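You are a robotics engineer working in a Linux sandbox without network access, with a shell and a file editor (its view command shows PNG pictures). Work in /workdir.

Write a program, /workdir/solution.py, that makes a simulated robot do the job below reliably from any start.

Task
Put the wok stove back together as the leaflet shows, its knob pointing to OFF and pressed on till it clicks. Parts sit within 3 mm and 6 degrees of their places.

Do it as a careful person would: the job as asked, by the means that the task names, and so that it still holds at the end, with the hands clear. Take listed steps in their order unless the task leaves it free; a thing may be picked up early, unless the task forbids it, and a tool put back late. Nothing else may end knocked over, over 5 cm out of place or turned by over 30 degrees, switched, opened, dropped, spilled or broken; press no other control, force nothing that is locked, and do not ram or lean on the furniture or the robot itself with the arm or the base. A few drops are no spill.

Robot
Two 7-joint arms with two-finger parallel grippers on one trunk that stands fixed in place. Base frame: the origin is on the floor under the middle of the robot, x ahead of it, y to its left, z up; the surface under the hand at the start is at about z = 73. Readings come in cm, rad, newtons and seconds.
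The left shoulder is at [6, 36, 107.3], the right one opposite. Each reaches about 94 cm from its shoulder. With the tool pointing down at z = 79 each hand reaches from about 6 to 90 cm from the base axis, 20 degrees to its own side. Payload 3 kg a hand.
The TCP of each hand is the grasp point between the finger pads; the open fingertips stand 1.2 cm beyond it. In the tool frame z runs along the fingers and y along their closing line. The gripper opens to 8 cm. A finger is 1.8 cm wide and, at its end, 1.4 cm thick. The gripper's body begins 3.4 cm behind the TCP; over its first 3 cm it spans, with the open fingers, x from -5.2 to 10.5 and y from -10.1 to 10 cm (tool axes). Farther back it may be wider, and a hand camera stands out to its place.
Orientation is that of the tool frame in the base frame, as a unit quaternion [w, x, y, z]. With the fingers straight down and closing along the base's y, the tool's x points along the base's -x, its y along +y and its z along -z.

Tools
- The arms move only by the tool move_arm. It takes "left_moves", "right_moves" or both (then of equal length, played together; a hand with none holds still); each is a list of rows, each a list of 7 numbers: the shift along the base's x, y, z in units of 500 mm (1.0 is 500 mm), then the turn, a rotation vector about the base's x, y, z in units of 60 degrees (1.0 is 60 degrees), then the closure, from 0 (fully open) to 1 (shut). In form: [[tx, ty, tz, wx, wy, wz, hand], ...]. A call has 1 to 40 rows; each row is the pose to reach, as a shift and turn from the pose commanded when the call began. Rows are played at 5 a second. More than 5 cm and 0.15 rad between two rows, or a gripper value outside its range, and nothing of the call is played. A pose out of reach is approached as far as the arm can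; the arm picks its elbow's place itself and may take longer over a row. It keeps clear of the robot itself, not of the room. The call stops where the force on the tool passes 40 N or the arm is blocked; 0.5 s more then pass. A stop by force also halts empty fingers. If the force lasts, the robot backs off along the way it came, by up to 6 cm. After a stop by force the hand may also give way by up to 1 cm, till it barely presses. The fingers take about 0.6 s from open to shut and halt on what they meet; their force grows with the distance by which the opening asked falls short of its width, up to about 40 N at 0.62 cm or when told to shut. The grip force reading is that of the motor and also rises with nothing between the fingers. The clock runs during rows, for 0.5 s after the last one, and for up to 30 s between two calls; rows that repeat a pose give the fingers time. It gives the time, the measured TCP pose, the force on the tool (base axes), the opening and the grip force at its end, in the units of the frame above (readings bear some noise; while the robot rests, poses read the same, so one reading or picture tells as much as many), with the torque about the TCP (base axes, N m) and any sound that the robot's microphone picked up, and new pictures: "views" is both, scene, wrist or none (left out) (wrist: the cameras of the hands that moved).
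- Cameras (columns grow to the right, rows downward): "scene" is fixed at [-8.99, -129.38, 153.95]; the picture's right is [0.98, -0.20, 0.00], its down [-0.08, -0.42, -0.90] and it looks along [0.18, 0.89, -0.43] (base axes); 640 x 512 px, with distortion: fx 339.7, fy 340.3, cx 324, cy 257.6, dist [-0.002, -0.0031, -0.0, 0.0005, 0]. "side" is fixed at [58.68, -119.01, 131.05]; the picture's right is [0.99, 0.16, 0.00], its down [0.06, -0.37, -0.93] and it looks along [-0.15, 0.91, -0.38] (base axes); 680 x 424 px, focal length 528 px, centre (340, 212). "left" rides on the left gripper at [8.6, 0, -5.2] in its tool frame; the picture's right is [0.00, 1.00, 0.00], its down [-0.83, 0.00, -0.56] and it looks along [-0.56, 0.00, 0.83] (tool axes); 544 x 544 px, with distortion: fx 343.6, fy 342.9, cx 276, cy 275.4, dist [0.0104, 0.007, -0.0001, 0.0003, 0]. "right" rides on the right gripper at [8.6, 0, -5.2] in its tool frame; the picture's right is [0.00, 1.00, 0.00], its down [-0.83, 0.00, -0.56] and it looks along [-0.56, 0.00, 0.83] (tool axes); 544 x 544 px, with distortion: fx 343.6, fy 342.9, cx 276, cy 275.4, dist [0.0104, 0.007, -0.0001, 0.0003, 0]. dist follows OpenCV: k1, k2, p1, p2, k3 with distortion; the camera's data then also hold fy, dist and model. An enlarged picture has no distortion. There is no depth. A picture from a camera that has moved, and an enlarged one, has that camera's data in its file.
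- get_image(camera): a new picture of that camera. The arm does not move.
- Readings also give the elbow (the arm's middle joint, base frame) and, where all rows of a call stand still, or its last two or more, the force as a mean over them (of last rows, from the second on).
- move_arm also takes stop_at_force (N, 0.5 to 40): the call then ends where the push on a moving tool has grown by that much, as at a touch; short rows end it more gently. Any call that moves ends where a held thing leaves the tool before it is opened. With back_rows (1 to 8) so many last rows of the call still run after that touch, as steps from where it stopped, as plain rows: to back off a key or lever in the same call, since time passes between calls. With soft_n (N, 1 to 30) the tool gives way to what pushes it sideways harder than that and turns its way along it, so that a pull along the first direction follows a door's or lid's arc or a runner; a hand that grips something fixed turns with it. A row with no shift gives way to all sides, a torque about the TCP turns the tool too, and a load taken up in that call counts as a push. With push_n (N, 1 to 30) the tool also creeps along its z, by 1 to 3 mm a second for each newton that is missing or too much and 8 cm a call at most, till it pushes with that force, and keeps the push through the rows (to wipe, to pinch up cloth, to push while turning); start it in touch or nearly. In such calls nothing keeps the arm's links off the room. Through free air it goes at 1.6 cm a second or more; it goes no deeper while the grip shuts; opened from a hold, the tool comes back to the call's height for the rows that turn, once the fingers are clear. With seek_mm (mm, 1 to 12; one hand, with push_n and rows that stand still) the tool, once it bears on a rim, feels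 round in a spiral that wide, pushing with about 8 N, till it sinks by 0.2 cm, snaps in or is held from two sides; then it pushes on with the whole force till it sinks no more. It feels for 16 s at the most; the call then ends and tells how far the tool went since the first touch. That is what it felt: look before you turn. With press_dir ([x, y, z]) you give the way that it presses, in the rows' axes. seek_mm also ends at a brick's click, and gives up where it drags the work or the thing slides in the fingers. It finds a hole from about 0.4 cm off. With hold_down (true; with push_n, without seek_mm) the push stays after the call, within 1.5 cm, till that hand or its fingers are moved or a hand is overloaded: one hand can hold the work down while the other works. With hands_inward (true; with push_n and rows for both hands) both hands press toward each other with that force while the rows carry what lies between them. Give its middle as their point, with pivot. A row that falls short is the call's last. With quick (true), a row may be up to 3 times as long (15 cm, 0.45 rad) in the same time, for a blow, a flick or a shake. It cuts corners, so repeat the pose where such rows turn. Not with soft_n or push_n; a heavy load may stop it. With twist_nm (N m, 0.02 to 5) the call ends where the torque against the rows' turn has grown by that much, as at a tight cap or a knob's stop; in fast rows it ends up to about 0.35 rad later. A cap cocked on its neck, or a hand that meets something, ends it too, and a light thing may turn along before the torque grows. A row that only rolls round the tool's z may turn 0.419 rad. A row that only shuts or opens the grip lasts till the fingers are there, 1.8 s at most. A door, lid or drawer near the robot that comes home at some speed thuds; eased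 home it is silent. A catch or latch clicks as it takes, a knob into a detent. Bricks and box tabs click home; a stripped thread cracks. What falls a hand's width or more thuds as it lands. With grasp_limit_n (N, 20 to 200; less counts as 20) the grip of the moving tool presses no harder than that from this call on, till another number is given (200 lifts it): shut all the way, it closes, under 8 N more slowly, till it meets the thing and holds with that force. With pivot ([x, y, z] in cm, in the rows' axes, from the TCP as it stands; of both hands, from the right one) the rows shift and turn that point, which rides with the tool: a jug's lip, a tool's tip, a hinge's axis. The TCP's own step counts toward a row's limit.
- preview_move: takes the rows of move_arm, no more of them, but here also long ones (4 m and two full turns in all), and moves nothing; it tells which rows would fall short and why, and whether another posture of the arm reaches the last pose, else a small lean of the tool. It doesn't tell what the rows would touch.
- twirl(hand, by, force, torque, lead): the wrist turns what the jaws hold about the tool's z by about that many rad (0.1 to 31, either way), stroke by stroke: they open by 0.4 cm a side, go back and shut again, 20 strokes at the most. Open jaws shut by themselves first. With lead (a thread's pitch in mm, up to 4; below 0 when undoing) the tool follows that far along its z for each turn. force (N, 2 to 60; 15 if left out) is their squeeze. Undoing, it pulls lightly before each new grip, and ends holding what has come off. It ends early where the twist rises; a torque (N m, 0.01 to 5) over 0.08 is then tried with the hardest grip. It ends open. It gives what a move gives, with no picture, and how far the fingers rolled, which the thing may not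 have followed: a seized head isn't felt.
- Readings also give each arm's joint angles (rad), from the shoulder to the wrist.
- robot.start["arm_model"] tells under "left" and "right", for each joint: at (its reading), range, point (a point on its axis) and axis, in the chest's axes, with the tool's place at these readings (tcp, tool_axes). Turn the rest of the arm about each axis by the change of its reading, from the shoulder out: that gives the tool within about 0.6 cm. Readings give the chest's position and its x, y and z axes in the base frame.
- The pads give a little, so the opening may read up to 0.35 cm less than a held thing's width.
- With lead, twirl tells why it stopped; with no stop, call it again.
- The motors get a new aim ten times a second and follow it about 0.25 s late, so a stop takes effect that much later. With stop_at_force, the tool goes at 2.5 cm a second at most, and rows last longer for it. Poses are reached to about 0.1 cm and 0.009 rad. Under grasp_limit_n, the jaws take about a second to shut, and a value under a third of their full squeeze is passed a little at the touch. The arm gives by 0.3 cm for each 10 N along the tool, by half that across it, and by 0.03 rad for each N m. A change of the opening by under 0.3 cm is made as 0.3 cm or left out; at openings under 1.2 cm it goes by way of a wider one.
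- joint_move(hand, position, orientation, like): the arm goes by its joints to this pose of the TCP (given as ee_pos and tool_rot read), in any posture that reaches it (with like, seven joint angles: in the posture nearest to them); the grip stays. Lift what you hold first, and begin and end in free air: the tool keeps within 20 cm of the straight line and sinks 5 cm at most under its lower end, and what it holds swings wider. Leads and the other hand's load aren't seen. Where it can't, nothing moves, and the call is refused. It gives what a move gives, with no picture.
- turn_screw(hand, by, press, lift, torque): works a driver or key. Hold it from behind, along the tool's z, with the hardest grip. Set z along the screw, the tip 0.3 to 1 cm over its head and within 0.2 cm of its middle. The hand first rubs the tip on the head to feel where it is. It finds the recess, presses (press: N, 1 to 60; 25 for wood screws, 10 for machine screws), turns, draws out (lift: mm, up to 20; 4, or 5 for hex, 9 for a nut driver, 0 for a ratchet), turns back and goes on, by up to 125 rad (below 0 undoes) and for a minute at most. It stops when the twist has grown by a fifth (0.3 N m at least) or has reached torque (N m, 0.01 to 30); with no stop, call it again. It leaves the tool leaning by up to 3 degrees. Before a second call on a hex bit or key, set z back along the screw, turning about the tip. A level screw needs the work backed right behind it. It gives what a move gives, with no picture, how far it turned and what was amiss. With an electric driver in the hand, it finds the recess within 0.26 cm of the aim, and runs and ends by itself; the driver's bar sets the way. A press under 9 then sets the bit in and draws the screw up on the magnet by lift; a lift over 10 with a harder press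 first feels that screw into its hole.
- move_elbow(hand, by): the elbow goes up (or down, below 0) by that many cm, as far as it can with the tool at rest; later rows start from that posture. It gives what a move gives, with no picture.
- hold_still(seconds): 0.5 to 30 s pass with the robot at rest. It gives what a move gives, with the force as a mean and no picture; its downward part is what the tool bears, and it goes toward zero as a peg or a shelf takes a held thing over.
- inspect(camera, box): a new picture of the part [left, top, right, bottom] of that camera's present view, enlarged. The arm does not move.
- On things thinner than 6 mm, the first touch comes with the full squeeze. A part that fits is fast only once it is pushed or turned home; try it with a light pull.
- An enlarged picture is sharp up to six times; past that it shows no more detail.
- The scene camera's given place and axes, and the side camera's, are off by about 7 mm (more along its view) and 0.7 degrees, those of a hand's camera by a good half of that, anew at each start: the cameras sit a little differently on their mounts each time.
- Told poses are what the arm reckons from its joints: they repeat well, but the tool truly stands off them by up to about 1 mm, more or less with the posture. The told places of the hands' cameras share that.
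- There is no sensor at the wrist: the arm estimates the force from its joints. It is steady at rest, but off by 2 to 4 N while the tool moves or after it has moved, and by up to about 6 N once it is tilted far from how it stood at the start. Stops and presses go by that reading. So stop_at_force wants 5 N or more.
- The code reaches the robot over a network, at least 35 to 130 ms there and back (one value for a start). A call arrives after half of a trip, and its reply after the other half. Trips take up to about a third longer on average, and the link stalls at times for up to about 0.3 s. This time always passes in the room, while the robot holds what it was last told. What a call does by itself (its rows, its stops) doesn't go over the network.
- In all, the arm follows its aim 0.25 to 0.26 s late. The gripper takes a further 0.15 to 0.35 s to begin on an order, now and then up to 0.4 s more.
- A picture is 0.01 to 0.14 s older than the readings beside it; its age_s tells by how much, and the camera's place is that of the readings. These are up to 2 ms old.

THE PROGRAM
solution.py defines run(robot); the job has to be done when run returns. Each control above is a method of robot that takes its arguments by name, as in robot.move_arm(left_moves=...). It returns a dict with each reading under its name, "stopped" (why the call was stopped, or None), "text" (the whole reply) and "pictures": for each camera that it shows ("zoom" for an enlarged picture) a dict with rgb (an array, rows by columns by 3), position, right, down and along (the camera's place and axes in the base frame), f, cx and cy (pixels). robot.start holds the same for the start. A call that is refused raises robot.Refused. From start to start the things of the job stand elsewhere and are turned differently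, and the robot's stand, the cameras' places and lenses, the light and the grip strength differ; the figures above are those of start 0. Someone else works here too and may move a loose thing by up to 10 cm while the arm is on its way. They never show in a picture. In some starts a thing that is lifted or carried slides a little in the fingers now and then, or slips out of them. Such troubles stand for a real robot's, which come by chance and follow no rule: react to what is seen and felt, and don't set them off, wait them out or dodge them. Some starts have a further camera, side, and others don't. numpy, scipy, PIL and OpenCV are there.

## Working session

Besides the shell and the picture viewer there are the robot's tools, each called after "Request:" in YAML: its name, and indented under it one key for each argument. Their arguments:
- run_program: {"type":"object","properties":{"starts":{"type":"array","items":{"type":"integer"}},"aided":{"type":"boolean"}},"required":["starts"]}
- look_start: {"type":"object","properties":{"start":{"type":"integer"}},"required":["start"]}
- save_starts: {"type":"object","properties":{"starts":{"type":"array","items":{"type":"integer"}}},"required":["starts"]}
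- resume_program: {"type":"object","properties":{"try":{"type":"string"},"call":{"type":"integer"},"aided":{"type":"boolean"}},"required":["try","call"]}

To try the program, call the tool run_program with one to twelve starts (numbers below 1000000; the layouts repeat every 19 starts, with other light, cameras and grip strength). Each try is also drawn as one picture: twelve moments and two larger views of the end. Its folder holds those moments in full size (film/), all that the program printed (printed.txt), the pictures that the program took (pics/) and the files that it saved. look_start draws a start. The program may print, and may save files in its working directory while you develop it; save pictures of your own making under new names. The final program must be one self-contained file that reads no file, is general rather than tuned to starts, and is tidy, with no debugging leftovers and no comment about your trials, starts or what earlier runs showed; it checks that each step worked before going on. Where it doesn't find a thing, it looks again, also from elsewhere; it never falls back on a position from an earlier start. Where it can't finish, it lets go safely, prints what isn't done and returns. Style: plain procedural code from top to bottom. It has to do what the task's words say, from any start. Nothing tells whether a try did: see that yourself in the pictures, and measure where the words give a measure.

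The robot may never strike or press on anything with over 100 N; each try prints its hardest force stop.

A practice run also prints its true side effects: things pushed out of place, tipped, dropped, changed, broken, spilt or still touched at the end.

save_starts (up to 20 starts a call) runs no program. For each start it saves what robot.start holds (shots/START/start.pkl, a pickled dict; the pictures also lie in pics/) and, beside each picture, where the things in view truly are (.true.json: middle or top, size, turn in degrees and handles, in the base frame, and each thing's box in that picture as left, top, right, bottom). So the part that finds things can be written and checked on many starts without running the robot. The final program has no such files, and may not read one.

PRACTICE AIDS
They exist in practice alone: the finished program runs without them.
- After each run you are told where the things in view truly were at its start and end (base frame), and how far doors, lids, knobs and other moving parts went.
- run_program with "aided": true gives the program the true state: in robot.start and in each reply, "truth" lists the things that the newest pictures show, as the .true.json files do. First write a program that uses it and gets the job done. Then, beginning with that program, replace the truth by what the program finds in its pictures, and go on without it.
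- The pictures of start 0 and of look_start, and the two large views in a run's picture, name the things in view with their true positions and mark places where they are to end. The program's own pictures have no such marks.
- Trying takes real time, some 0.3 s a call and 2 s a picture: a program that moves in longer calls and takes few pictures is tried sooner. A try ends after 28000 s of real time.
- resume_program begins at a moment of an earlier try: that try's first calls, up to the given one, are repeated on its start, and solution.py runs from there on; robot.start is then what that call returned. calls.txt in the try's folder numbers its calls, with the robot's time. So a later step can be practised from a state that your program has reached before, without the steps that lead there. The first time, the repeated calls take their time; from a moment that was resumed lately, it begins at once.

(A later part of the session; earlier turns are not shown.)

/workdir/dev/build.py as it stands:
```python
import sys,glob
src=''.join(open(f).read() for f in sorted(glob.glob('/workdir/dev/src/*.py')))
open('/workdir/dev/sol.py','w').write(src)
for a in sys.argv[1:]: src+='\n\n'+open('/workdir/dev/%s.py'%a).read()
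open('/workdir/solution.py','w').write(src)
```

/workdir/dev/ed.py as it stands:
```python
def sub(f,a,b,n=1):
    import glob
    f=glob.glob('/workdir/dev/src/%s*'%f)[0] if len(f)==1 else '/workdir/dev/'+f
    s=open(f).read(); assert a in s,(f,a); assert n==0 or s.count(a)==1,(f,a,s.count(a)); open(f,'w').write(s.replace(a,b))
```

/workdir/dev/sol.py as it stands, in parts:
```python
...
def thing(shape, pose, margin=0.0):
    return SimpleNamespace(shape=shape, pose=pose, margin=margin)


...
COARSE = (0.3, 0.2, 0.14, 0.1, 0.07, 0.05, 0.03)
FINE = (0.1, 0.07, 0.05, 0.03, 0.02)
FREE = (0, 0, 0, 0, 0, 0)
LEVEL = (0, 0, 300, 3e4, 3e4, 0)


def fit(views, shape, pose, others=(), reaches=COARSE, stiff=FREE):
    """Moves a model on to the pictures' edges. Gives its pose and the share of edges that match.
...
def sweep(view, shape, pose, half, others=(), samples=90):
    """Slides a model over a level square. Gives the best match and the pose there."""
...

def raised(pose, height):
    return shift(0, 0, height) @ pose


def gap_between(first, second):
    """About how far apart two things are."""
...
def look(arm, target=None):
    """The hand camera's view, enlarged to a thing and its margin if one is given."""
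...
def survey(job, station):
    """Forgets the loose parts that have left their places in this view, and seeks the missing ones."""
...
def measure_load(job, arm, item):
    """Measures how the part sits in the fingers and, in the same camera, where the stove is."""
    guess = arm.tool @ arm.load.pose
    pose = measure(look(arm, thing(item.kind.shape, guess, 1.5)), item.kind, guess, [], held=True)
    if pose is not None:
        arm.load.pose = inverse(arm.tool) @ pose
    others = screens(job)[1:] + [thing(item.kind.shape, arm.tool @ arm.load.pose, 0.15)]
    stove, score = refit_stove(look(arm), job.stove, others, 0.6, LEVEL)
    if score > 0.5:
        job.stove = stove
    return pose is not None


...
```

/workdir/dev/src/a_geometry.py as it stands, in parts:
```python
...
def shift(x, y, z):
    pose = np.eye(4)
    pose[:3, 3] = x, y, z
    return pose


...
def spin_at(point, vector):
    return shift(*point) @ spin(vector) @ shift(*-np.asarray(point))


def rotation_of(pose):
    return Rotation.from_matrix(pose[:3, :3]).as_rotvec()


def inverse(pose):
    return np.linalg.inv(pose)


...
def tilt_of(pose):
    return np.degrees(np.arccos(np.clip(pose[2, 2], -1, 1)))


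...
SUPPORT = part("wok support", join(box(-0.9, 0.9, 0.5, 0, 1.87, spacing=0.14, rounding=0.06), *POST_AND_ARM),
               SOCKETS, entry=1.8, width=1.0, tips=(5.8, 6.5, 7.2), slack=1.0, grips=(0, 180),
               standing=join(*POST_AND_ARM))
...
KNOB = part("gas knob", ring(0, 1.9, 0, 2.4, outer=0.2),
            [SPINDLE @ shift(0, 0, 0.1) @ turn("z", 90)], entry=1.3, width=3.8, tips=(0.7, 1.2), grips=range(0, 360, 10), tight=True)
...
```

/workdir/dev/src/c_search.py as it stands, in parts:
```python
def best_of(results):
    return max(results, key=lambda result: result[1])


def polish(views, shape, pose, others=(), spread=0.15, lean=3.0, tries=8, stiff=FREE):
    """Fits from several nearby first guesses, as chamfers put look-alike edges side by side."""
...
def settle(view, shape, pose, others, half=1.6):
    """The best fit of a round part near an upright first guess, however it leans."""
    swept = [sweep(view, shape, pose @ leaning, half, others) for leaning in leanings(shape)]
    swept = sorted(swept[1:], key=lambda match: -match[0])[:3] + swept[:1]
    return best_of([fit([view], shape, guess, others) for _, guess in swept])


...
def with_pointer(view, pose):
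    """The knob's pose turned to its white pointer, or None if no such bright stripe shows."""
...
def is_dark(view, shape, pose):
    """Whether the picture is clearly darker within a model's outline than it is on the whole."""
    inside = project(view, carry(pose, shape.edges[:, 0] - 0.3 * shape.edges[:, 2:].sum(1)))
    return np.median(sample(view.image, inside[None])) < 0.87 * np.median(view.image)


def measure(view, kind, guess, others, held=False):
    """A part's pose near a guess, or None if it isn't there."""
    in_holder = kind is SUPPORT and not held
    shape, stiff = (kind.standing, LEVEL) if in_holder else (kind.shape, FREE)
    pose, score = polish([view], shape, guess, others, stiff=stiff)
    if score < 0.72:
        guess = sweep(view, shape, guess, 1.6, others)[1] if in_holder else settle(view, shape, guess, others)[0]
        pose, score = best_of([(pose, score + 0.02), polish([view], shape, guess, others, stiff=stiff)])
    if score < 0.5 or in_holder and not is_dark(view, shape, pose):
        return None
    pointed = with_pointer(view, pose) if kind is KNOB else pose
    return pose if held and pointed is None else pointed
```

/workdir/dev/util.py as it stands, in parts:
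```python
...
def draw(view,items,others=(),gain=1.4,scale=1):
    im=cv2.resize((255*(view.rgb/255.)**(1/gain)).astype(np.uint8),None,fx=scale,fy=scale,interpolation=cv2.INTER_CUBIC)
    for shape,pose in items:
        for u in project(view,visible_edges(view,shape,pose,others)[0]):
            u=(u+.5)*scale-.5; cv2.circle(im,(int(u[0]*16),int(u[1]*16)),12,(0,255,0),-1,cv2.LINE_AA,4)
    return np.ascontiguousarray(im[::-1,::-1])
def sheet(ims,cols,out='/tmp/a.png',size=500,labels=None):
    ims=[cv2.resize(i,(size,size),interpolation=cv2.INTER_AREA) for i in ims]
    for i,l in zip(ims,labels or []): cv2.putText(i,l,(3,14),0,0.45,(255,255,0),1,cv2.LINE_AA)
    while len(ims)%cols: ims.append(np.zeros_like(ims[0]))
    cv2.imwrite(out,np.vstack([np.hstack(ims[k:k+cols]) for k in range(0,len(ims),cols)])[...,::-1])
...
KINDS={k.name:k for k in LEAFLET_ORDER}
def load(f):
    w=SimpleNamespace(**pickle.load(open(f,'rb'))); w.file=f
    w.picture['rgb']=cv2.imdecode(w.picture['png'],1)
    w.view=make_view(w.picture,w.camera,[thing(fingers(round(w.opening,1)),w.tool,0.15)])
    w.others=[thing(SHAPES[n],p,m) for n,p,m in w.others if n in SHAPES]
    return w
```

View /tmp/a.png

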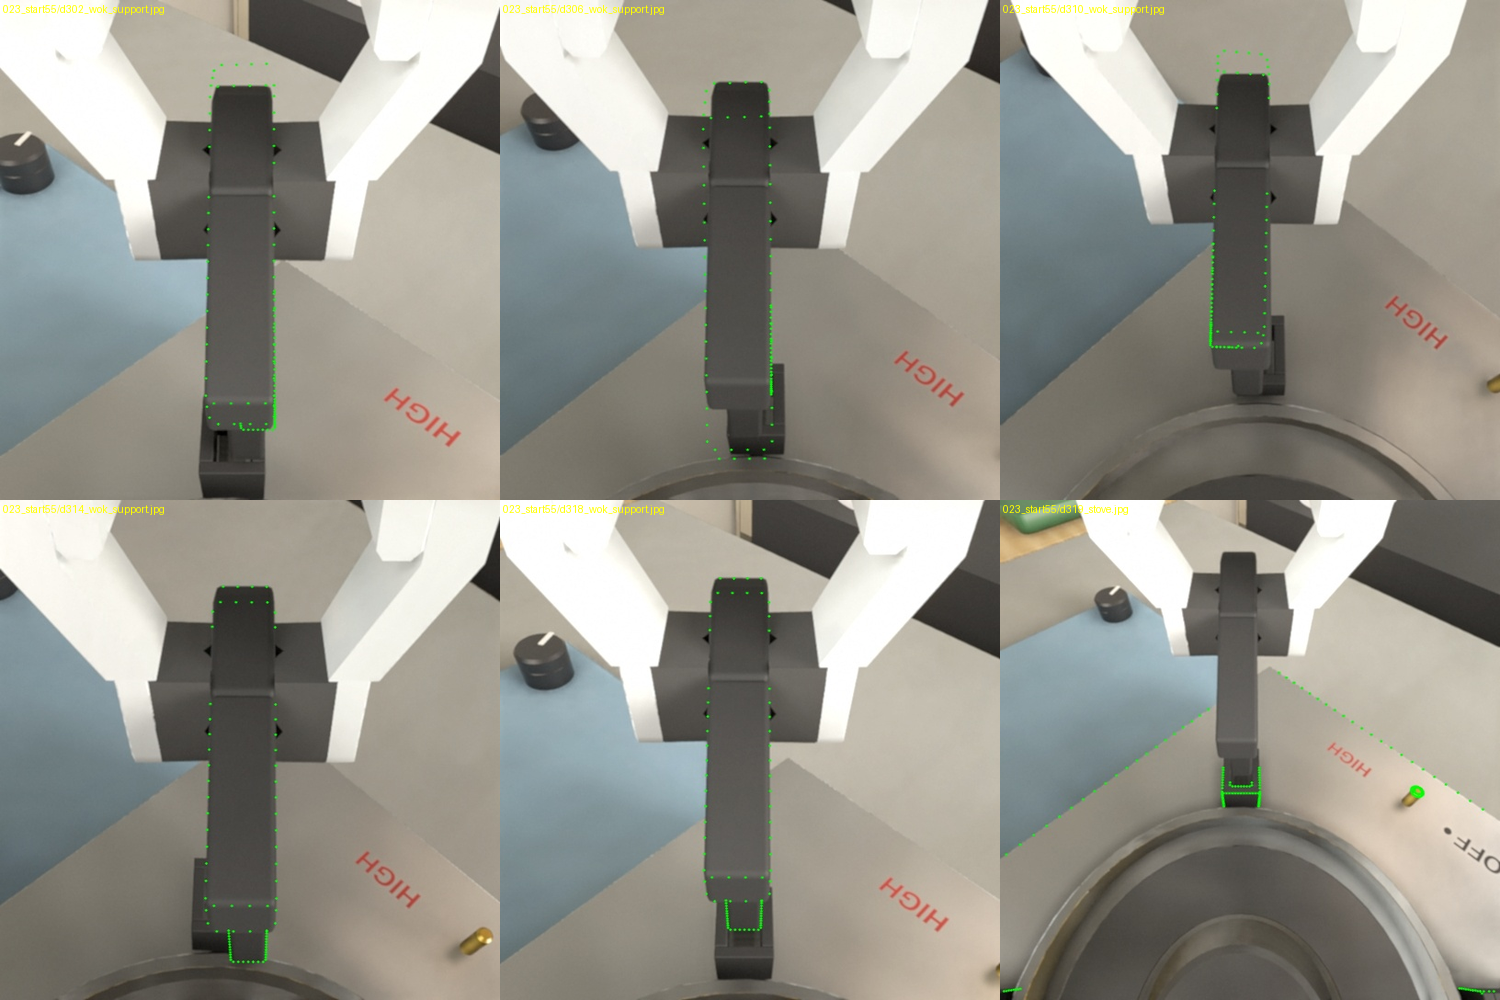

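```bash
cd /workdir; sed -n '1,6p' runs/023_start47/printed.txt | cut -c1-330; sed -n 14,24p runs/023_start47/calls.txt | cut -c1-200; echo; grep -A8 -B8 '^\[93 ' runs/023_start51/printed.txt | cut -c1-300; echo; grep -B12 -A3 'short -0.85' runs/023_start50/printed.txt | cut -c1-250; echo;  grep -B12 -A3 'short -0.71' runs/023_start55/printed.txt | cut -c1-250; grep calibrated runs/023*/printed.txt | cut -c10-
```

```text
[18 40s] STOP stopped in row 12 (right hand): the force on the tool passed its limit at 40 N (the readings are from after the stop); the commanded pose is now the measured one {'right': [0.5, 0.1, 0.4]}
[19 41s] calibrated right [69.06  8.04 81.17] t0.0 h0.0 [ 0.33  0.11 -0.26]
[19 41s] survey (66, -22, 0, -15)
[23 47s]   measure drip pan [0.18, 0.22] NO [80.94 -9.59 72.78] t20.8 h-8.0 moved [ 1.21  0.28 -1.38] 20.8deg
[24 47s]   measure drip pan [0.21, 0.22] NO [ 90.8  -35.54  74.83] t5.6 h-6.3 moved [-1.65  0.36  1.86] 5.6deg
[25 47s]   measure drip pan [0.13, 0.15] NO [ 77.18 -27.18  73.99] t12.9 h-0.2 moved [0.06 0.72 1.03] 12.9deg
14 26.6 s inspect
15 28.8 s move_arm
16 33.5 s move_arm
17 36.9 s move_arm
18 39.8 s move_arm
19 41.0 s move_arm
20 43.1 s move_arm
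21 46.7 s move_arm
22 46.9 s inspect
23 47.4 s inspect
24 48.0 s inspect

[71 108s] plan drip pan left cost 0.2 yaw -48 lean 0 [-5.6 -5.6  1.8] reach 3.5 (0.1s)
[74 112s]   measure drip pan [0.72, 0.72] OK [88.21 38.73 74.25] t0.3 h-3.1 moved [0.01 0.03 0.05] 0.6deg
[78 119s] PICKED drip pan 0.3
[81 123s]   measure drip pan [0.69, 0.7] OK [73.9   8.68 83.8 ] t0.5 h-12.7 moved [-0.25  0.61  0.01] 0.5deg
[82 123s]   stove 0.78 [74.17  8.09 81.22] t0.0 h0.0 moved [ 0.01 -0.03  0.  ]
[85 127s]   measure drip pan [0.68, 0.69] OK [74.13  8.15 83.77] t0.2 h-27.0 moved [-0.01  0.04 -0.02] 0.2deg
[86 127s]   stove 0.82 [74.19  8.13 81.22] t0.0 h0.0 moved [0.02 0.04 0.  ]
[92 136s] lower short 0.06 off [-0.04  0.01  0.07] yaw -78 reach 12.9
[93 137s] STOP stopped in row 1 (left hand): the force on the tool passed its limit at 40 N (the readings are from after the stop); the commanded pose is now the measured one {'left': [0.5, -2.3, 0.6]}
[97 141s]   measure drip pan [0.71, 0.71] OK [74.18  8.07 81.25] t0.7 h-27.9 moved [ 0.05 -0.08  0.14] 0.8deg
[97 141s] SEATED drip pan [-0.02 -0.06  0.03] t0.7 h-27.9
[97 141s] plan burner base right cost 1.9 yaw 30 lean 10 [0.   0.   4.44] reach 2.9 (0.1s)
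[101 152s]   measure burner base [0.83] OK [ 82.82 -12.57  74.21] t0.0 h0.1 moved [-0.16 -0.02  0.09] 0.1deg
[101 152s] plan burner base right cost 1.6 yaw 15 lean 10 [0.   0.   4.44] reach 3.1 (0.1s)
[104 156s]   measure burner base [0.86] OK [ 82.82 -12.53  74.15] t0.1 h0.4 moved [-0.    0.05 -0.06] 0.0deg
[108 163s] PICKED burner base 2.12
[111 167s]   measure burner base [0.79] OK [74.12  8.03 83.94] t0.4 h0.3 moved [-0.05 -0.07  0.1 ] 0.4deg

[238 330s] SEATED burner crown [ 0.01 -0.02  0.16] t1.0 h-0.2
[238 330s] plan centre cap right cost 0.9 yaw 16 lean 0 [ 0.  -0.   1.6] reach 37.7 (0.2s)
[241 335s]   measure centre cap [0.86] OK [ 49.21 -24.71  73.24] t13.8 h1.2 moved [-0.06 -0.01  0.03] 0.3deg
[241 335s] plan centre cap right cost 0.5 yaw 16 lean 0 [0.  0.  1.6] reach 37.7 (0.1s)
[244 339s]   measure centre cap [0.86] OK [ 49.16 -24.72  73.28] t13.8 h1.2 moved [-0.05 -0.01  0.03] 0.0deg
[246 342s] STOP stopped in row 9 (right hand): the force on the tool changed by as much as was asked; the commanded pose now lies on the row's line, as far along as the tool got {'right': [0.0, 0.4, -0.4]}
[248 346s] PICKED centre cap 4.54
[251 350s]   measure centre cap [0.83] OK [69.15 -1.89 87.68] t0.9 h1.8 moved [0.04 0.02 0.01] 0.3deg
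[252 350s]   stove 0.54 [69.08 -1.94 81.13] t0.8 h-0.2 moved [-0.04  0.05  0.  ]
[273 372s] OPENING CHANGED 4.54 4.61 [69.05 -1.9  87.02] t179.3 h-163.8
[274 373s] OPENING CHANGED 4.61 4.54 [69.06 -1.89 87.03] t179.3 h-163.9
[274 373s] press [ 0.04  0.   -0.34][ 2.5 -1.9 31.2] [-0.02 -0.01 -0.86][ 3.6  0.1 24.6] [-0.01  0.   -0.85][0.2 0.7 0.3] 16
[274 373s] lower short -0.85 off [-0.    0.01 -0.84] yaw 16 reach 8.8
[279 379s]   measure centre cap [0.86] OK [69.17 -1.85 86.16] t0.2 h1.1 moved [0.07 0.02 1.  ] 0.7deg
[279 379s] SEATED centre cap [0.06 0.03 0.15] t0.8 h1.3
[279 379s] plan wok support left cost 3.2 yaw 2 lean 20 [0.   0.   7.24] reach 33.1 (0.2s)

[196 307s] lower short -0.01 off [ 0.    0.04 -0.01] yaw 76 reach 9.1
[201 312s]   measure burner crown [0.85] OK [69.08  3.09 84.23] t0.1 h-14.4 moved [-0.   -0.02  0.15] 0.1deg
[201 312s] SEATED burner crown [0.01 0.02 0.02] t0.1 h-14.8
[201 312s] plan centre cap right cost 0.5 yaw 76 lean 0 [0.  0.  1.6] reach 28.7 (0.1s)
[204 317s]   measure centre cap [0.88] OK [ 53.8  -18.61  74.23] t0.2 h0.9 moved [-0.03  0.06  0.07] 1.0deg
[204 317s] plan centre cap right cost 0.5 yaw 76 lean 0 [0.  0.  1.6] reach 28.5 (0.1s)
[207 320s]   measure centre cap [0.85] OK [ 53.8  -18.6   74.24] t0.1 h0.8 moved [-0.    0.01  0.01] 0.1deg
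[211 328s] PICKED centre cap 4.55
[214 332s]   measure centre cap [0.87] OK [69.11  3.01 87.81] t0.0 h1.6 moved [ 0.07 -0.01  0.02] 0.1deg
[215 332s]   stove 0.86 [69.06  3.12 81.23] t0.1 h0.4 moved [-0.01  0.05  0.  ]
[235 353s] OPENING CHANGED 4.55 4.61 [68.98  3.03 86.92] t179.1 h-104.1
[236 354s] press [ 0.02  0.05 -0.16][-0.3  0.  31.3] [-0.01 -0.02 -0.74][ 3.1  1.7 23.3] [ 0.03 -0.   -0.71][0.6 0.5 2.5] 15
[236 354s] lower short -0.71 off [ 0.03 -0.   -0.71] yaw 76 reach 6.6
[241 360s]   measure centre cap [0.54, 0.83] OK [69.11  3.15 86.13] t0.3 h0.2 moved [0.04 0.05 0.79] 0.4deg
[241 360s] SEATED centre cap [0.06 0.04 0.02] t0.2 h-0.3
[241 360s] plan wok support left cost 1.7 yaw -1 lean 10 [-0.    0.    7.14] reach 29.2 (0.1s)
start42/printed.txt:[19 42s] calibrated right [69.1  -1.9  81.25] t0.1 h-0.3 [ 0.07  0.32 -0.04]
start42/printed.txt:[57 96s] calibrated left [69.04 -1.89 81.22] t0.1 h-0.1 [-0.07  0.24  0.59]
start46/printed.txt:[19 41s] calibrated right [69.06 -1.94 81.26] t0.1 h-0.0 [-0.23  0.17 -0.5 ]
start46/printed.txt:[50 90s] calibrated left [69.23 -1.94 81.27] t0.2 h-0.2 [0.04 0.09 0.  ]
start47/printed.txt:[19 41s] calibrated right [69.06  8.04 81.17] t0.0 h0.0 [ 0.33  0.11 -0.26]
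start47/printed.txt:[52 94s] calibrated left [69.21  8.05 81.18] t0.1 h-0.0 [-0.21  0.28  0.18]
start48/printed.txt:[19 42s] calibrated right [74.05  2.84 81.21] t0.2 h0.2 [-0.23  0.33  0.3 ]
start48/printed.txt:[56 97s] calibrated left [74.21  2.89 81.22] t0.1 h0.1 [-0.41  0.23 -0.34]
start49/printed.txt:[19 41s] calibrated right [69.03  8.09 81.2 ] t0.2 h-0.3 [-0.22 -0.22 -0.33]
start49/printed.txt:[49 90s] calibrated left [69.27  8.02 81.27] t0.4 h-0.8 [ 0.58 -0.32 -0.26]
start50/printed.txt:[19 40s] calibrated right [69.04 -2.   81.26] t0.1 h-0.2 [-0.03  0.03 -0.62]
start50/printed.txt:[54 91s] calibrated left [69.09 -2.18 81.13] t0.8 h2.3 [-0.64  0.03 -0.69]
start51/printed.txt:[19 40s] calibrated right [74.16  7.97 81.21] t0.1 h-0.1 [ 0.12  0.09 -0.24]
start51/printed.txt:[56 93s] calibrated left [74.16  8.12 81.22] t0.0 h0.0 [-0.14  0.03  0.83]
start52/printed.txt:[19 42s] calibrated right [69.05 -1.94 81.23] t0.0 h-0.2 [ 0.17  0.47 -0.53]
start52/printed.txt:[54 97s] calibrated left [68.99 -1.97 81.22] t0.0 h-0.1 [ 0.27  0.16 -0.43]
start53/printed.txt:[19 42s] calibrated right [69.16 -2.   81.27] t0.2 h0.2 [0.23 0.41 0.23]
start53/printed.txt:[53 95s] calibrated left [69.22 -1.97 81.23] t0.1 h-0.2 [ 0.52  0.35 -0.12]
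start54/printed.txt:[19 41s] calibrated right [69.04 -1.94 81.28] t0.1 h-0.1 [-0.61 -0.01 -0.32]
start54/printed.txt:[52 91s] calibrated left [69.18 -2.11 81.26] t0.0 h0.3 [-0.35 -0.14  0.21]
start55/printed.txt:[19 41s] calibrated right [69.04  3.11 81.22] t0.1 h0.5 [-0.04  0.41  0.92]
start55/printed.txt:[53 92s] calibrated left [69.09  3.06 81.23] t0.1 h-0.5 [-0.13  0.33  0.06]
start56/printed.txt:[19 42s] calibrated right [69.03 -2.03 81.18] t0.1 h0.1 [-0.2   0.11 -0.42]
start56/printed.txt:[50 93s] calibrated left [69.13 -2.1  81.24] t0.1 h0.2 [ 0.28  0.23 -0.29]
```

```bash
cd /workdir/dev; python3 build.py; cat > t12.py <<'EOF'
from util import *
import collections
# held views: how does the measured pose differ from the guess, in the tool frame?
R=collections.defaultdict(list)
for f in sorted(glob.glob('/workdir/runs/0[12][63]_*/v*.pkl')):
    w=SimpleNamespace(**pickle.load(open(f,'rb')))
    if not w.held or w.name=='stove': continue
    G=inverse(w.tool)@w.guess; P=inverse(w.tool)@w.pose
    d=P@inverse(G); r=np.degrees(rotation_of(d)); 
    ax=np.cross(G[:3,2],P[:3,2])*57.3
    R[w.name].append((f[14:30],w.score,*(P-G)[:3,3],*ax,np.degrees(P[1,2]),np.degrees(P[0,1]) if 'support' in w.name else 0,P[0,3],P[1,3]))
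for k,v in R.items():
    a=np.array([x[1:] for x in v]); print(k,len(v),'\n  med',np.median(a,0),'\n  mad',1.48*np.median(abs(a-np.median(a,0)),0))
    for x in v:
        if np.linalg.norm(x[2:5])>0.4 or np.linalg.norm(x[5:8])>2.2 or x[1]<0.66: print('   ',x[0],np.array(x[1:]))
EOF
OMP_NUM_THREADS=1 python3 t12.py
```

```text
drip pan 25 
  med [ 0.69 -0.   -0.01 -0.    0.02 -0.   -0.   -0.06  0.   -0.07 -7.89] 
  mad [0.03 0.29 0.1  0.04 0.21 0.23 0.   0.3  0.   0.6  0.16]
    013_start0/v075_ [ 0.7  -0.51 -0.1   0.02 -0.21  0.34  0.   -0.22  0.   -0.52 -7.96]
    016_start39/v070 [ 0.7   0.48  0.12  0.02 -0.32 -0.16 -0.   -0.26  0.    0.54 -7.89]
    016_start40/v074 [ 0.71 -0.04 -0.02  0.41 -0.86  0.68  0.   -0.76  0.   -0.07 -7.95]
    016_start41/v074 [ 0.64  0.05 -0.1   0.02 -0.06 -0.29 -0.   -0.06  0.   -0.03 -7.99]
    016_start43/v076 [ 0.71 -0.46 -0.09 -0.    0.02 -0.1   0.   -0.21  0.   -0.48 -7.97]
    016_start44/v084 [ 0.65 -0.3   0.13 -0.01 -0.08 -0.16 -0.    0.02  0.   -0.31 -7.79]
    023_start42/v078 [ 0.71 -0.39  0.17 -0.03 -0.05 -0.    0.   -0.    0.   -0.42 -7.75]
    023_start46/v071 [ 0.73  0.47 -0.08  0.03 -0.48  0.04 -0.   -0.48  0.    0.44 -8.  ]
    023_start47/v073 [ 0.72 -0.63  0.03  0.03 -0.67 -0.05 -0.   -0.43  0.   -0.71 -7.9 ]
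    023_start48/v077 [ 0.56 -0.15 -0.22 -0.05  0.02  0.66 -0.   -0.07  0.   -0.16 -8.1 ]
    023_start49/v070 [ 0.67  0.52 -0.12  0.02  0.14  0.31  0.    0.22  0.    0.48  7.87]
    023_start51/v081 [ 0.7   0.66  0.06 -0.    0.44 -0.1   0.    0.32  0.    0.69  7.99]
    023_start52/v075 [ 0.7   0.58  0.06 -0.   -0.46 -0.06 -0.   -0.25  0.    0.56 -7.87]
burner base 19 
  med [ 0.82 -0.01  0.01 -0.02 -0.1  -0.03  0.   -0.13  0.    0.    0.  ] 
  mad [0.03 0.02 0.03 0.02 0.23 0.14 0.   0.22 0.   0.07 0.02]
    016_start43/v099 [ 0.64  0.03  0.   -0.01 -0.19  0.07  0.11 -0.45  0.    2.31  0.01]
flame ring 19 
  med [ 0.77 -0.03 -0.01  0.02 -0.12 -0.33  0.   -0.22  0.   -0.05 -4.35] 
  mad [0.04 0.05 0.05 0.03 0.17 0.13 0.   0.36 0.   0.05 0.09]
ring cap 20 
  med [ 0.8   0.   -0.02  0.01 -0.02 -0.   -0.    0.06  0.    0.01 -4.2 ] 
  mad [0.03 0.05 0.06 0.03 0.06 0.24 0.   0.19 0.   0.04 0.04]
    023_start54/v149 [ 0.82  0.11 -0.05  0.58 -1.23 -0.09 -0.   -1.02  0.    0.1  -4.22]
burner crown 20 
  med [ 0.92 -0.01 -0.01 -0.01  0.02  0.03  0.    0.05  0.    0.03 -0.02] 
  mad [0.02 0.02 0.04 0.02 0.12 0.07 0.   0.1  0.   0.11 0.04]
centre cap 16 
  med [ 0.81 -0.03  0.   -0.    0.07 -0.04  0.    0.09  0.    0.03  0.01] 
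  mad [0.04 0.03 0.05 0.03 0.16 0.17 0.   0.14 0.   0.14 0.04]
wok support 72 
  med [ 0.81 -0.07  0.    0.01  0.02 -0.4   0.   -0.03 -0.02 -0.02 -0.01] 
  mad [0.05 0.17 0.1  0.04 0.2  0.44 0.   0.14 0.46 0.26 0.14]
    023_start49/v327 [ 0.87 -0.52 -0.   -0.02  0.18 -0.6   0.   -0.05  0.5  -0.43  0.09]
    023_start51/v298 [ 0.75  0.6   0.06  0.15 -0.42  2.73 -0.01 -0.65  0.23  0.66  0.1 ]
    023_start55/v302 [ 0.66 -0.85 -0.41  0.76  2.36 -6.24  0.03  2.13 -1.5  -0.79 -0.35]
    023_start55/v306 [ 0.7  -0.19  0.03 -0.21  0.17 -8.74 -0.31  2.24 -0.96 -0.98 -0.33]
    023_start55/v310 [ 0.72 -0.9   1.16  0.37 -7.5   5.19 -1.84 -5.5   1.56 -1.88  0.83]
    023_start55/v314 [ 0.78  1.93 -0.85  0.15  5.34  9.3   0.03 -0.16 -0.33  0.05 -0.02]
gas knob 16 
  med [ 0.81 -0.04 -0.   -0.01 -0.02 -0.09  0.   -0.15  0.   -0.03  0.01] 
  mad [0.03 0.04 0.09 0.03 0.35 0.12 0.   0.68 0.   0.04 0.05]
```

```bash
cd /workdir/dev; cat > t13.py <<'EOF'
from util import *
fs=sorted(glob.glob('/workdir/runs/023_start55/v3[01]*support.pkl'))
w=load(fs[-1]); T=inverse(w.tool)@w.pose; w0=load(fs[0]); print(T, inverse(w0.tool)@w0.guess,sep='\n')
ims=[]
for f in fs:
    w=load(f); P,s=fit([w.view],SUPPORT.shape,w.tool@T,(),FINE); print(s,(inverse(w.tool)@P-T)[:3,3],tilt_of(inverse(P)@w.tool@T))
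    ims.append(draw(w.view,[(SUPPORT.shape,w.tool@T)],gain=1.8))
w=load(fs[0]); ims.append(draw(w.view,[(SUPPORT.shape,w.guess)],gain=1.8))
sheet(ims,3)
EOF
OMP_NUM_THREADS=1 python3 t13.py
```

```text
[[-1.   -0.01  0.01  0.1 ]
 [-0.01  1.   -0.   -0.  ]
 [-0.01 -0.   -1.    8.1 ]
 [ 0.    0.    0.    1.  ]]
[[-1.    0.    0.    0.06]
 [ 0.    1.   -0.    0.06]
 [-0.   -0.   -1.    7.05]
 [ 0.    0.    0.    1.  ]]
0.7877351450389458 [-0.   -0.01 -0.03] 0.062144478499869524
0.7922801016821243 [-0.   -0.01 -0.01] 0.14068043199194905
0.8532873017368706 [-0.04 -0.03 -0.01] 0.29893127039014455
0.7783692286681336 [-0.04 -0.01  0.02] 0.17190454703609995
0.8189052428467266 [-0.  0.  0.] 0.022167755580002103
```

View /tmp/a.png

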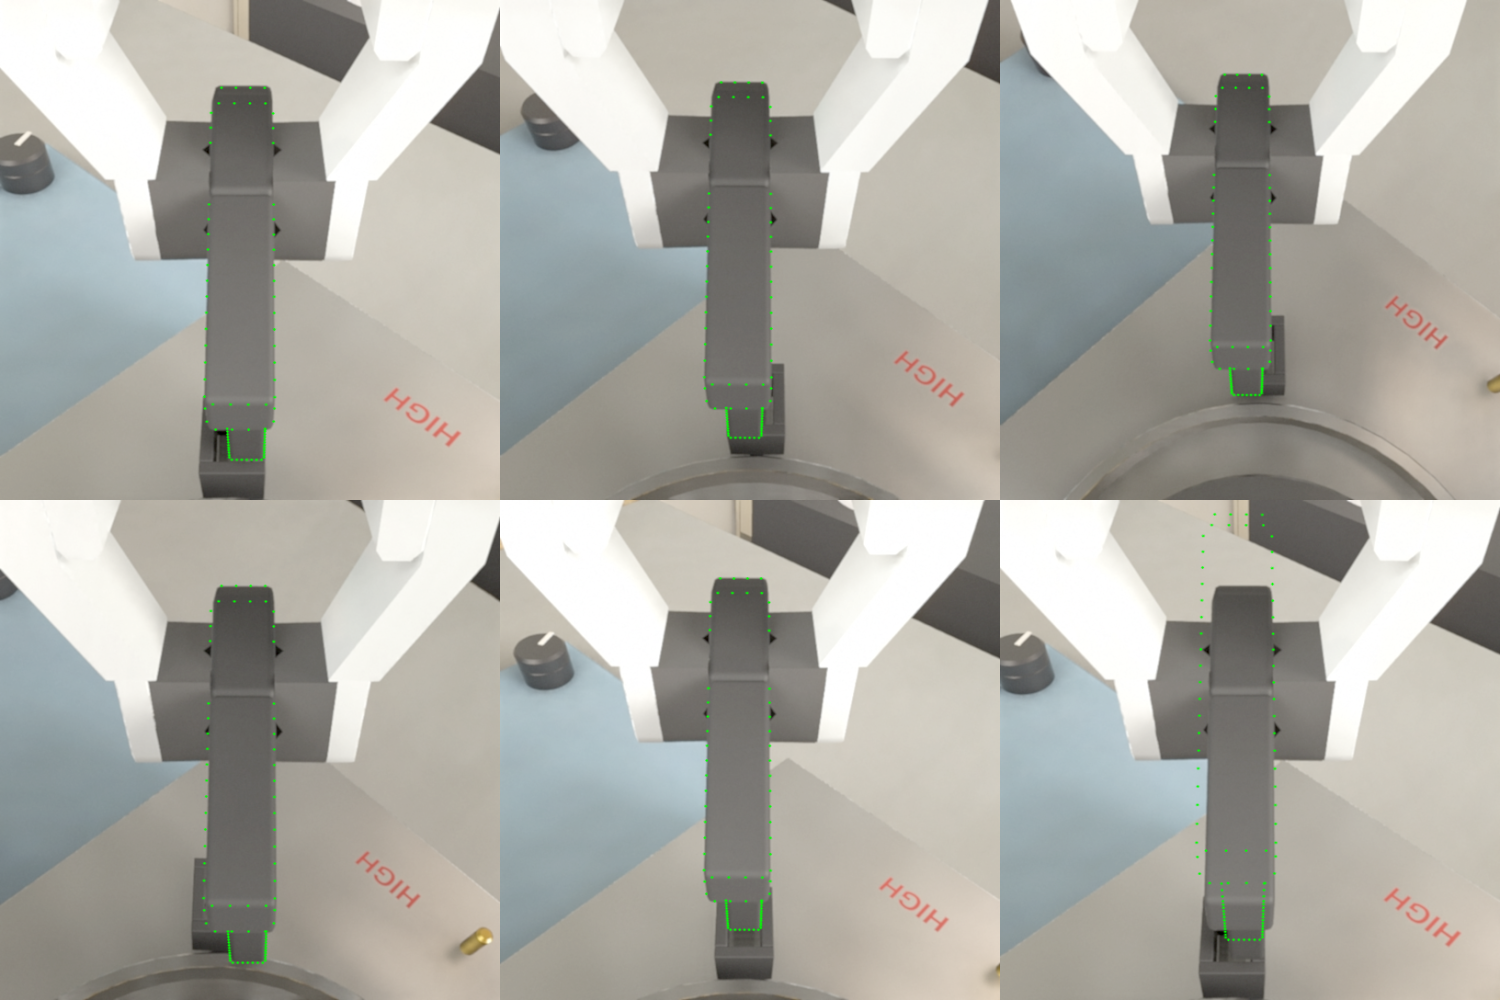

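```bash
cd /workdir/dev
cat > /tmp/e1.py <<'EOF'
from ed import sub
f='/workdir/dev/src/c_search.py'; s=open(f).read()
s=s[:s.index('def measure(')]+'''def measure(view, kind, guess, others):
    """A loose or seated part's pose near a guess, or None if it isn't there."""
    in_holder = kind is SUPPORT
    shape, stiff = (kind.standing, LEVEL) if in_holder else (kind.shape, FREE)
    pose, score = polish([view], shape, guess, others, stiff=stiff)
    if score < 0.72:
        guess = sweep(view, shape, guess, 1.6, others)[1] if in_holder else settle(view, shape, guess, others)[0]
        pose, score = best_of([(pose, score + 0.02), polish([view], shape, guess, others, stiff=stiff)])
    if score < 0.5 or in_holder and not is_dark(view, shape, pose):
        return None
    return with_pointer(view, pose) if kind is KNOB else pose


def measure_held(view, kind, guess, tool):
    """A held part's pose, or None. It may have slid down between the pads, and turned there."""
    pose, score = guess, 0.0
    for degrees in (0, -6, 6, -12, 12):
        turned = spin_at(tool[:3, 3], np.radians(degrees) * tool[:3, 1]) @ guess
        fits = [fit([view], kind.shape, raised(turned, -slid), reaches=COARSE[1:]) for slid in np.arange(-0.3, 2, 0.3)]
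        pose, score = best_of([(pose, score + 0.02), polish([view], kind.shape, best_of(fits)[0])])
        if score > 0.72:
            break
    if score < 0.5:
        return None
    pointed = with_pointer(view, pose) if kind is KNOB else None
    return pose if pointed is None else pointed
'''
open(f,'w').write(s)
sub('d','''def raised(pose, height):
    return shift(0, 0, height) @ pose


''','')
sub('a','''def rotation_of(pose):''','''def raised(pose, height):
    return shift(0, 0, height) @ pose


def rotation_of(pose):''')
sub('g','measure(look(arm, thing(item.kind.shape, guess, 1.5)), item.kind, guess, [], held=True)','measure_held(look(arm, thing(item.kind.shape, guess, 1.8)), item.kind, guess, arm.tool)')
EOF
PYTHONPATH=. python3 /tmp/e1.py; python3 build.py
cat > t14.py <<'EOF'
from util import *
import collections, multiprocessing as mp
fs=[f for f in sorted(glob.glob('/workdir/runs/0[12][63]_*/v*.pkl')) if 'stove' not in f and pickle.load(open(f,'rb'))['held'] and not ('23_start55/v3' in f)]
def go(a):
    k,f=a; w=load(f); kind=KINDS[w.name]; rng=np.random.default_rng(k); out=[]
    for mode in range(3):
        g=w.pose if mode else w.guess
        if mode>=1: g=raised(g,rng.uniform(0.3,1.5))
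        if mode==2: g=spin_at(w.tool[:3,3],np.radians(rng.uniform(-10,10))*w.tool[:3,1])@g
        t=time.time(); P=measure_held(w.view,kind,g,w.tool)
        out.append((9,9,0) if P is None else (np.linalg.norm((P-w.pose)[:3,3]),tilt_of(inverse(P)@w.pose),time.time()-t))
    return w.name,f,out
R=collections.defaultdict(list)
for n,f,o in mp.Pool(8).map(go,list(enumerate(fs))):
    R[n].append(o)
    if max(x[0] for x in o)>0.15: print(f[14:],np.array(o).ravel())
for n,v in R.items(): print(n,len(v),np.median(v,0).ravel())
EOF
nproc; time OMP_NUM_THREADS=1 python3 t14.py
```

```text
2
016_start39/v289_wok_support.pkl [0.24 1.39 0.7  0.24 1.4  0.81 0.24 1.4  0.75]
016_start39/v315_wok_support.pkl [0.   0.01 0.72 0.   0.01 0.7  1.33 8.84 0.62]
016_start39/v341_wok_support.pkl [0.09 0.66 0.66 0.09 0.66 0.64 0.65 5.7  0.53]
016_start40/v324_wok_support.pkl [0.28 1.72 0.67 0.29 1.72 0.71 0.29 1.72 0.63]
016_start40/v350_wok_support.pkl [0.02 0.04 0.65 0.02 0.04 0.63 0.51 3.3  0.56]
016_start41/v308_wok_support.pkl [0.   0.   0.76 0.   0.01 0.78 0.5  3.34 0.7 ]
016_start45/v271_wok_support.pkl [0.21 1.19 0.52 0.   0.   0.57 0.   0.   1.1 ]
016_start45/v314_wok_support.pkl [0.2  1.22 0.51 0.2  1.21 0.52 0.03 0.21 0.5 ]
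023_start46/v271_wok_support.pkl [0.   0.01 0.64 0.04 0.28 0.66 0.56 3.44 0.68]
023_start46/v323_wok_support.pkl [0.   0.01 0.62 0.   0.01 0.67 0.51 3.41 0.55]
023_start47/v305_wok_support.pkl [0.   0.   0.66 0.01 0.01 0.77 0.38 2.37 0.84]
023_start49/v250_wok_support.pkl [0.01 0.02 0.51 0.01 0.02 0.51 1.17 7.95 0.5 ]
023_start50/v379_wok_support.pkl [0.63 3.81 2.24 0.   0.01 0.5  0.   0.01 0.48]
023_start50/v383_wok_support.pkl [0.   0.   0.51 0.   0.   0.5  0.63 5.06 0.53]
023_start51/v298_wok_support.pkl [0.47 3.32 0.52 0.01 0.03 0.48 0.47 3.32 0.5 ]
023_start52/v292_wok_support.pkl [0.21 1.28 0.43 0.21 1.28 0.47 0.21 1.28 0.48]
023_start52/v318_wok_support.pkl [0.   0.   0.62 0.58 3.87 0.68 0.58 3.94 2.18]
023_start53/v238_wok_support.pkl [0.02 0.1  0.88 0.02 0.1  0.71 0.28 5.59 0.67]
023_start53/v312_wok_support.pkl [0.09 0.68 0.46 0.09 0.68 0.46 0.56 2.75 0.45]
023_start54/v274_wok_support.pkl [0.15 1.08 1.12 0.15 1.07 0.61 0.29 1.78 1.18]
023_start55/v280_wok_support.pkl [0.   0.   0.64 0.   0.   0.62 0.54 3.43 0.67]
023_start56/v238_wok_support.pkl [0.   0.   0.64 0.   0.01 0.57 0.19 6.09 0.56]
023_start56/v263_wok_support.pkl [0.   0.01 0.62 0.   0.01 0.54 0.31 2.11 0.52]
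023_start56/v311_wok_support.pkl [0.   0.01 0.36 0.   0.01 0.44 0.54 5.51 0.36]
drip pan 25 [0.   0.02 1.74 0.   0.03 1.75 0.01 0.06 1.96]
burner base 19 [0.   0.   0.85 0.   0.01 0.83 0.   0.01 0.91]
flame ring 19 [0.   0.01 0.77 0.   0.01 0.73 0.   0.01 0.76]
ring cap 20 [0.   0.01 0.64 0.   0.01 0.67 0.   0.02 0.68]
burner crown 20 [0.   0.   0.64 0.   0.   0.68 0.   0.   0.66]
centre cap 16 [0.   0.   0.53 0.   0.01 0.52 0.   0.01 0.52]
wok support 67 [0.   0.01 0.62 0.   0.01 0.59 0.02 0.07 0.61]
gas knob 16 [0.   0.   0.51 0.   0.01 0.51 0.   0.01 0.55]
real	1m12.521s
user	2m20.757s
sys	0m1.489s
```

```bash
cd /workdir/dev; cat > /tmp/e1.py <<'EOF'
from ed import sub
sub('c','''        fits = [fit([view], kind.shape, raised(turned, -slid), reaches=COARSE[1:]) for slid in np.arange(-0.3, 2, 0.3)]
        pose, score = best_of([(pose, score + 0.02), polish([view], kind.shape, best_of(fits)[0])])
        if score > 0.72:
            break
''','''        fits = [fit([view], kind.shape, raised(turned, -slid), stiff=CLAMPED) for slid in np.arange(-0.3, 2, 0.3)]
        found = polish([view], kind.shape, best_of(fits)[0], stiff=CLAMPED)
        if found[1] > score + 0.04:
            pose, score = found
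        if score > 0.72:
            break
''')
sub('c','(0, -6, 6, -12, 12)','(0, -4, 4, -8, 8, -12, 12)')
sub('b','''LEVEL = (0, 0, 300, 3e4, 3e4, 0)
''','''LEVEL = (0, 0, 300, 3e4, 3e4, 0)
CLAMPED = (0, 0, 0, 3e3, 3e3, 3e3)
''')
EOF
PYTHONPATH=. python3 /tmp/e1.py; python3 build.py
cat > t14.py <<'EOF'
from util import *
import collections, multiprocessing as mp
fs=[f for f in sorted(glob.glob('/workdir/runs/0[12][63]_*/v*.pkl')) if 'stove' not in f and pickle.load(open(f,'rb'))['held'] and not ('23_start55/v3' in f and 'v302' not in f)]
def go(a):
    k,f=a; w=load(f); kind=KINDS[w.name]; rng=np.random.default_rng(k); out=[]
    for mode in range(2):
        g=w.guess
        if mode>=1: g=raised(g,rng.uniform(0.3,.9))
        t=time.time(); P=measure_held(w.view,kind,g,w.tool)
        G=inverse(w.tool)@w.guess; P=inverse(w.tool)@P
        out+=[*(P-G)[:3,3],*(np.cross(G[:3,2],P[:3,2])*57.3)[:2],time.time()-t]
    return w.name,f,out
R=collections.defaultdict(list)
for n,f,o in mp.Pool(2).map(go,list(enumerate(fs))):
    R[n].append(o); o=np.array(o)
    if 'pan' not in n and (np.linalg.norm(o[:3])>0.3 or np.linalg.norm(o[:3]-o[6:9])>0.1): print(f[14:],o)
for n,v in R.items(): a=np.array(v); print(n,len(v),np.median(v,0)[:6],1.48*np.median(abs(a-np.median(a,0)),0)[:6])
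EOF
time OMP_NUM_THREADS=1 python3 t14.py
```

```text
016_start39/v341_wok_support.pkl [-0.27  0.07  0.03 -0.01 -0.    0.18 -0.19  0.08 -0.13  0.    0.01  0.18]
016_start41/v260_wok_support.pkl [-0.47 -0.13 -0.22 -0.03 -4.    0.34 -0.47 -0.13 -0.22 -0.03 -4.    0.31]
016_start45/v314_wok_support.pkl [ 0.34  0.02 -0.01 -0.    0.    0.13  0.34  0.02 -0.01 -0.    0.    0.13]
023_start48/v319_wok_support.pkl [-0.56 -0.05  0.36  0.01 -3.99  1.15 -0.56 -0.05  0.36  0.   -3.99  1.18]
023_start49/v327_wok_support.pkl [-0.54  0.02  0.02  0.02 -0.    0.17 -0.54  0.02  0.02  0.02 -0.    0.17]
023_start50/v319_wok_support.pkl [-0.01 -0.1   0.07 -0.   -0.    1.07  0.04 -0.11 -0.02 -0.   -0.    1.09]
023_start50/v349_wok_support.pkl [-0.31  0.1   0.27 -0.   -0.    1.04 -0.34  0.1   0.32 -0.   -0.    1.05]
023_start50/v379_wok_support.pkl [-0.03 -0.38 -0.15  0.01 -0.    1.1  -0.03 -0.38 -0.15  0.01 -0.    1.14]
023_start52/v292_wok_support.pkl [-0.32 -0.12 -0.01 -0.   -0.    0.16 -0.32 -0.12 -0.01 -0.   -0.    0.16]
023_start53/v312_wok_support.pkl [-0.3   0.13  0.06  0.01 -0.    0.16 -0.3   0.13  0.06  0.01 -0.    0.17]
023_start54/v149_ring_cap.pkl [ 0.06 -0.14  0.67 -0.01 -0.    1.3   0.06 -0.14  0.67 -0.01 -0.    1.34]
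023_start55/v302_wok_support.pkl [ 0.13 -0.03  1.    0.01  0.01  0.96  0.13 -0.03  1.    0.    0.01  0.99]
023_start56/v238_wok_support.pkl [-0.24 -0.12  0.15  0.02 -0.    0.16 -0.24 -0.12  0.15  0.02 -0.    0.16]
drip pan 25 [-0.01 -0.01  0.   -0.    0.    1.34] [0.3  0.11 0.02 0.   0.   0.04]
burner base 19 [-0.   -0.   -0.03 -0.   -0.    0.23] [0.03 0.04 0.02 0.02 0.   0.01]
flame ring 19 [ 0.   -0.03 -0.02 -0.01 -0.01  1.27] [0.04 0.04 0.03 0.01 0.   0.3 ]
ring cap 20 [-0.   -0.02  0.01 -0.    0.    0.19] [0.05 0.07 0.03 0.   0.   0.02]
burner crown 20 [-0.01 -0.01 -0.    0.    0.    0.18] [0.03 0.04 0.03 0.   0.   0.01]
centre cap 16 [-0.    0.01 -0.01  0.   -0.    0.15] [0.04 0.05 0.03 0.   0.   0.01]
wok support 68 [-0.04 -0.01  0.01  0.   -0.    0.17] [0.14 0.11 0.06 0.01 0.   0.02]
gas knob 16 [-0.04 -0.   -0.01 -0.   -0.    0.16] [0.04 0.08 0.03 0.   0.   0.01]
real	2m2.973s
user	3m58.593s
sys	0m1.456s
```

```bash
cd /workdir/dev; cat > /tmp/e1.py <<'EOF'
from ed import sub
f='/workdir/dev/src/c_search.py'; s=open(f).read()
s=s[:s.index('def measure_held(')]+'''def measure_held(view, kind, guess, tool):
    """A held part's pose, or None. It may have slid down between the pads, or been turned there."""
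    pose, score = guess, 0.0
    for degrees in (0, -5, 5, -10, 10):
        turned = spin_at(tool[:3, 3], np.radians(degrees) * tool[:3, 1]) @ guess
        fits = [fit([view], kind.shape, raised(turned, -slid), stiff=CLAMPED) for slid in np.arange(-0.3, 2, 0.3)]
        found = polish([view], kind.shape, best_of(fits)[0], spread=0.05, lean=0.7)
        if found[1] > score + 0.05:
            pose, score = found
        if score > 0.68:
            break
    if score < 0.5:
        return None
    pointed = with_pointer(view, pose) if kind is KNOB else None
    return pose if pointed is None else pointed
'''
open(f,'w').write(s)
EOF
PYTHONPATH=. python3 /tmp/e1.py; python3 build.py; time OMP_NUM_THREADS=1 python3 t14.py
```

```text
016_start40/v324_wok_support.pkl [-0.31  0.05 -0.02 -0.45  0.02  0.16 -0.31  0.05 -0.02 -0.44  0.02  0.16]
016_start45/v314_wok_support.pkl [ 0.37 -0.02  0.01  0.2   1.08  0.12  0.37 -0.01  0.01  0.2   1.08  0.12]
023_start49/v327_wok_support.pkl [-0.52 -0.   -0.02  0.18 -0.59  0.16 -0.52 -0.   -0.02  0.18 -0.6   0.16]
023_start50/v294_wok_support.pkl [-0.29 -0.09  0.04  0.29 -1.36  0.16 -0.29 -0.09  0.04  0.29 -1.36  0.16]
023_start50/v379_wok_support.pkl [-0.14 -0.34 -0.07  0.36  0.13  0.17 -0.18 -0.34 -0.02  0.3  -0.88  0.16]
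023_start52/v292_wok_support.pkl [-0.32 -0.12 -0.02 -0.05 -0.45  0.16 -0.32 -0.12 -0.02 -0.05 -0.45  0.16]
023_start53/v312_wok_support.pkl [-0.28  0.12  0.03  0.08 -0.3   0.16 -0.28  0.12  0.03  0.08 -0.3   0.15]
023_start54/v149_ring_cap.pkl [ 0.11 -0.05  0.58 -1.23 -0.09  0.17  0.11 -0.05  0.58 -1.23 -0.09  0.17]
023_start55/v302_wok_support.pkl [ 0.24 -0.08  0.98  0.2   0.66  0.13  0.14 -0.07  1.    0.19  0.17  0.14]
drip pan 25 [-0.   -0.01  0.   -0.03  0.    0.2 ] [0.28 0.1  0.04 0.3  0.25 0.03]
burner base 19 [-0.01  0.01 -0.02 -0.1  -0.02  0.22] [0.02 0.03 0.02 0.23 0.14 0.01]
flame ring 19 [-0.04 -0.01  0.02 -0.12 -0.33  0.19] [0.05 0.05 0.03 0.17 0.14 0.01]
ring cap 20 [ 0.   -0.02  0.01 -0.02  0.    0.18] [0.05 0.06 0.04 0.06 0.19 0.01]
burner crown 20 [-0.01 -0.01 -0.01  0.02  0.03  0.17] [0.02 0.04 0.02 0.13 0.08 0.01]
centre cap 16 [-0.03  0.    0.    0.07 -0.07  0.14] [0.04 0.05 0.04 0.16 0.16 0.01]
wok support 68 [-0.05 -0.01 -0.    0.03 -0.43  0.16] [0.16 0.1  0.04 0.2  0.36 0.01]
gas knob 16 [-0.04 -0.   -0.01 -0.02 -0.09  0.15] [0.04 0.09 0.03 0.34 0.14 0.01]
real	0m48.228s
user	1m32.442s
sys	0m1.443s
```

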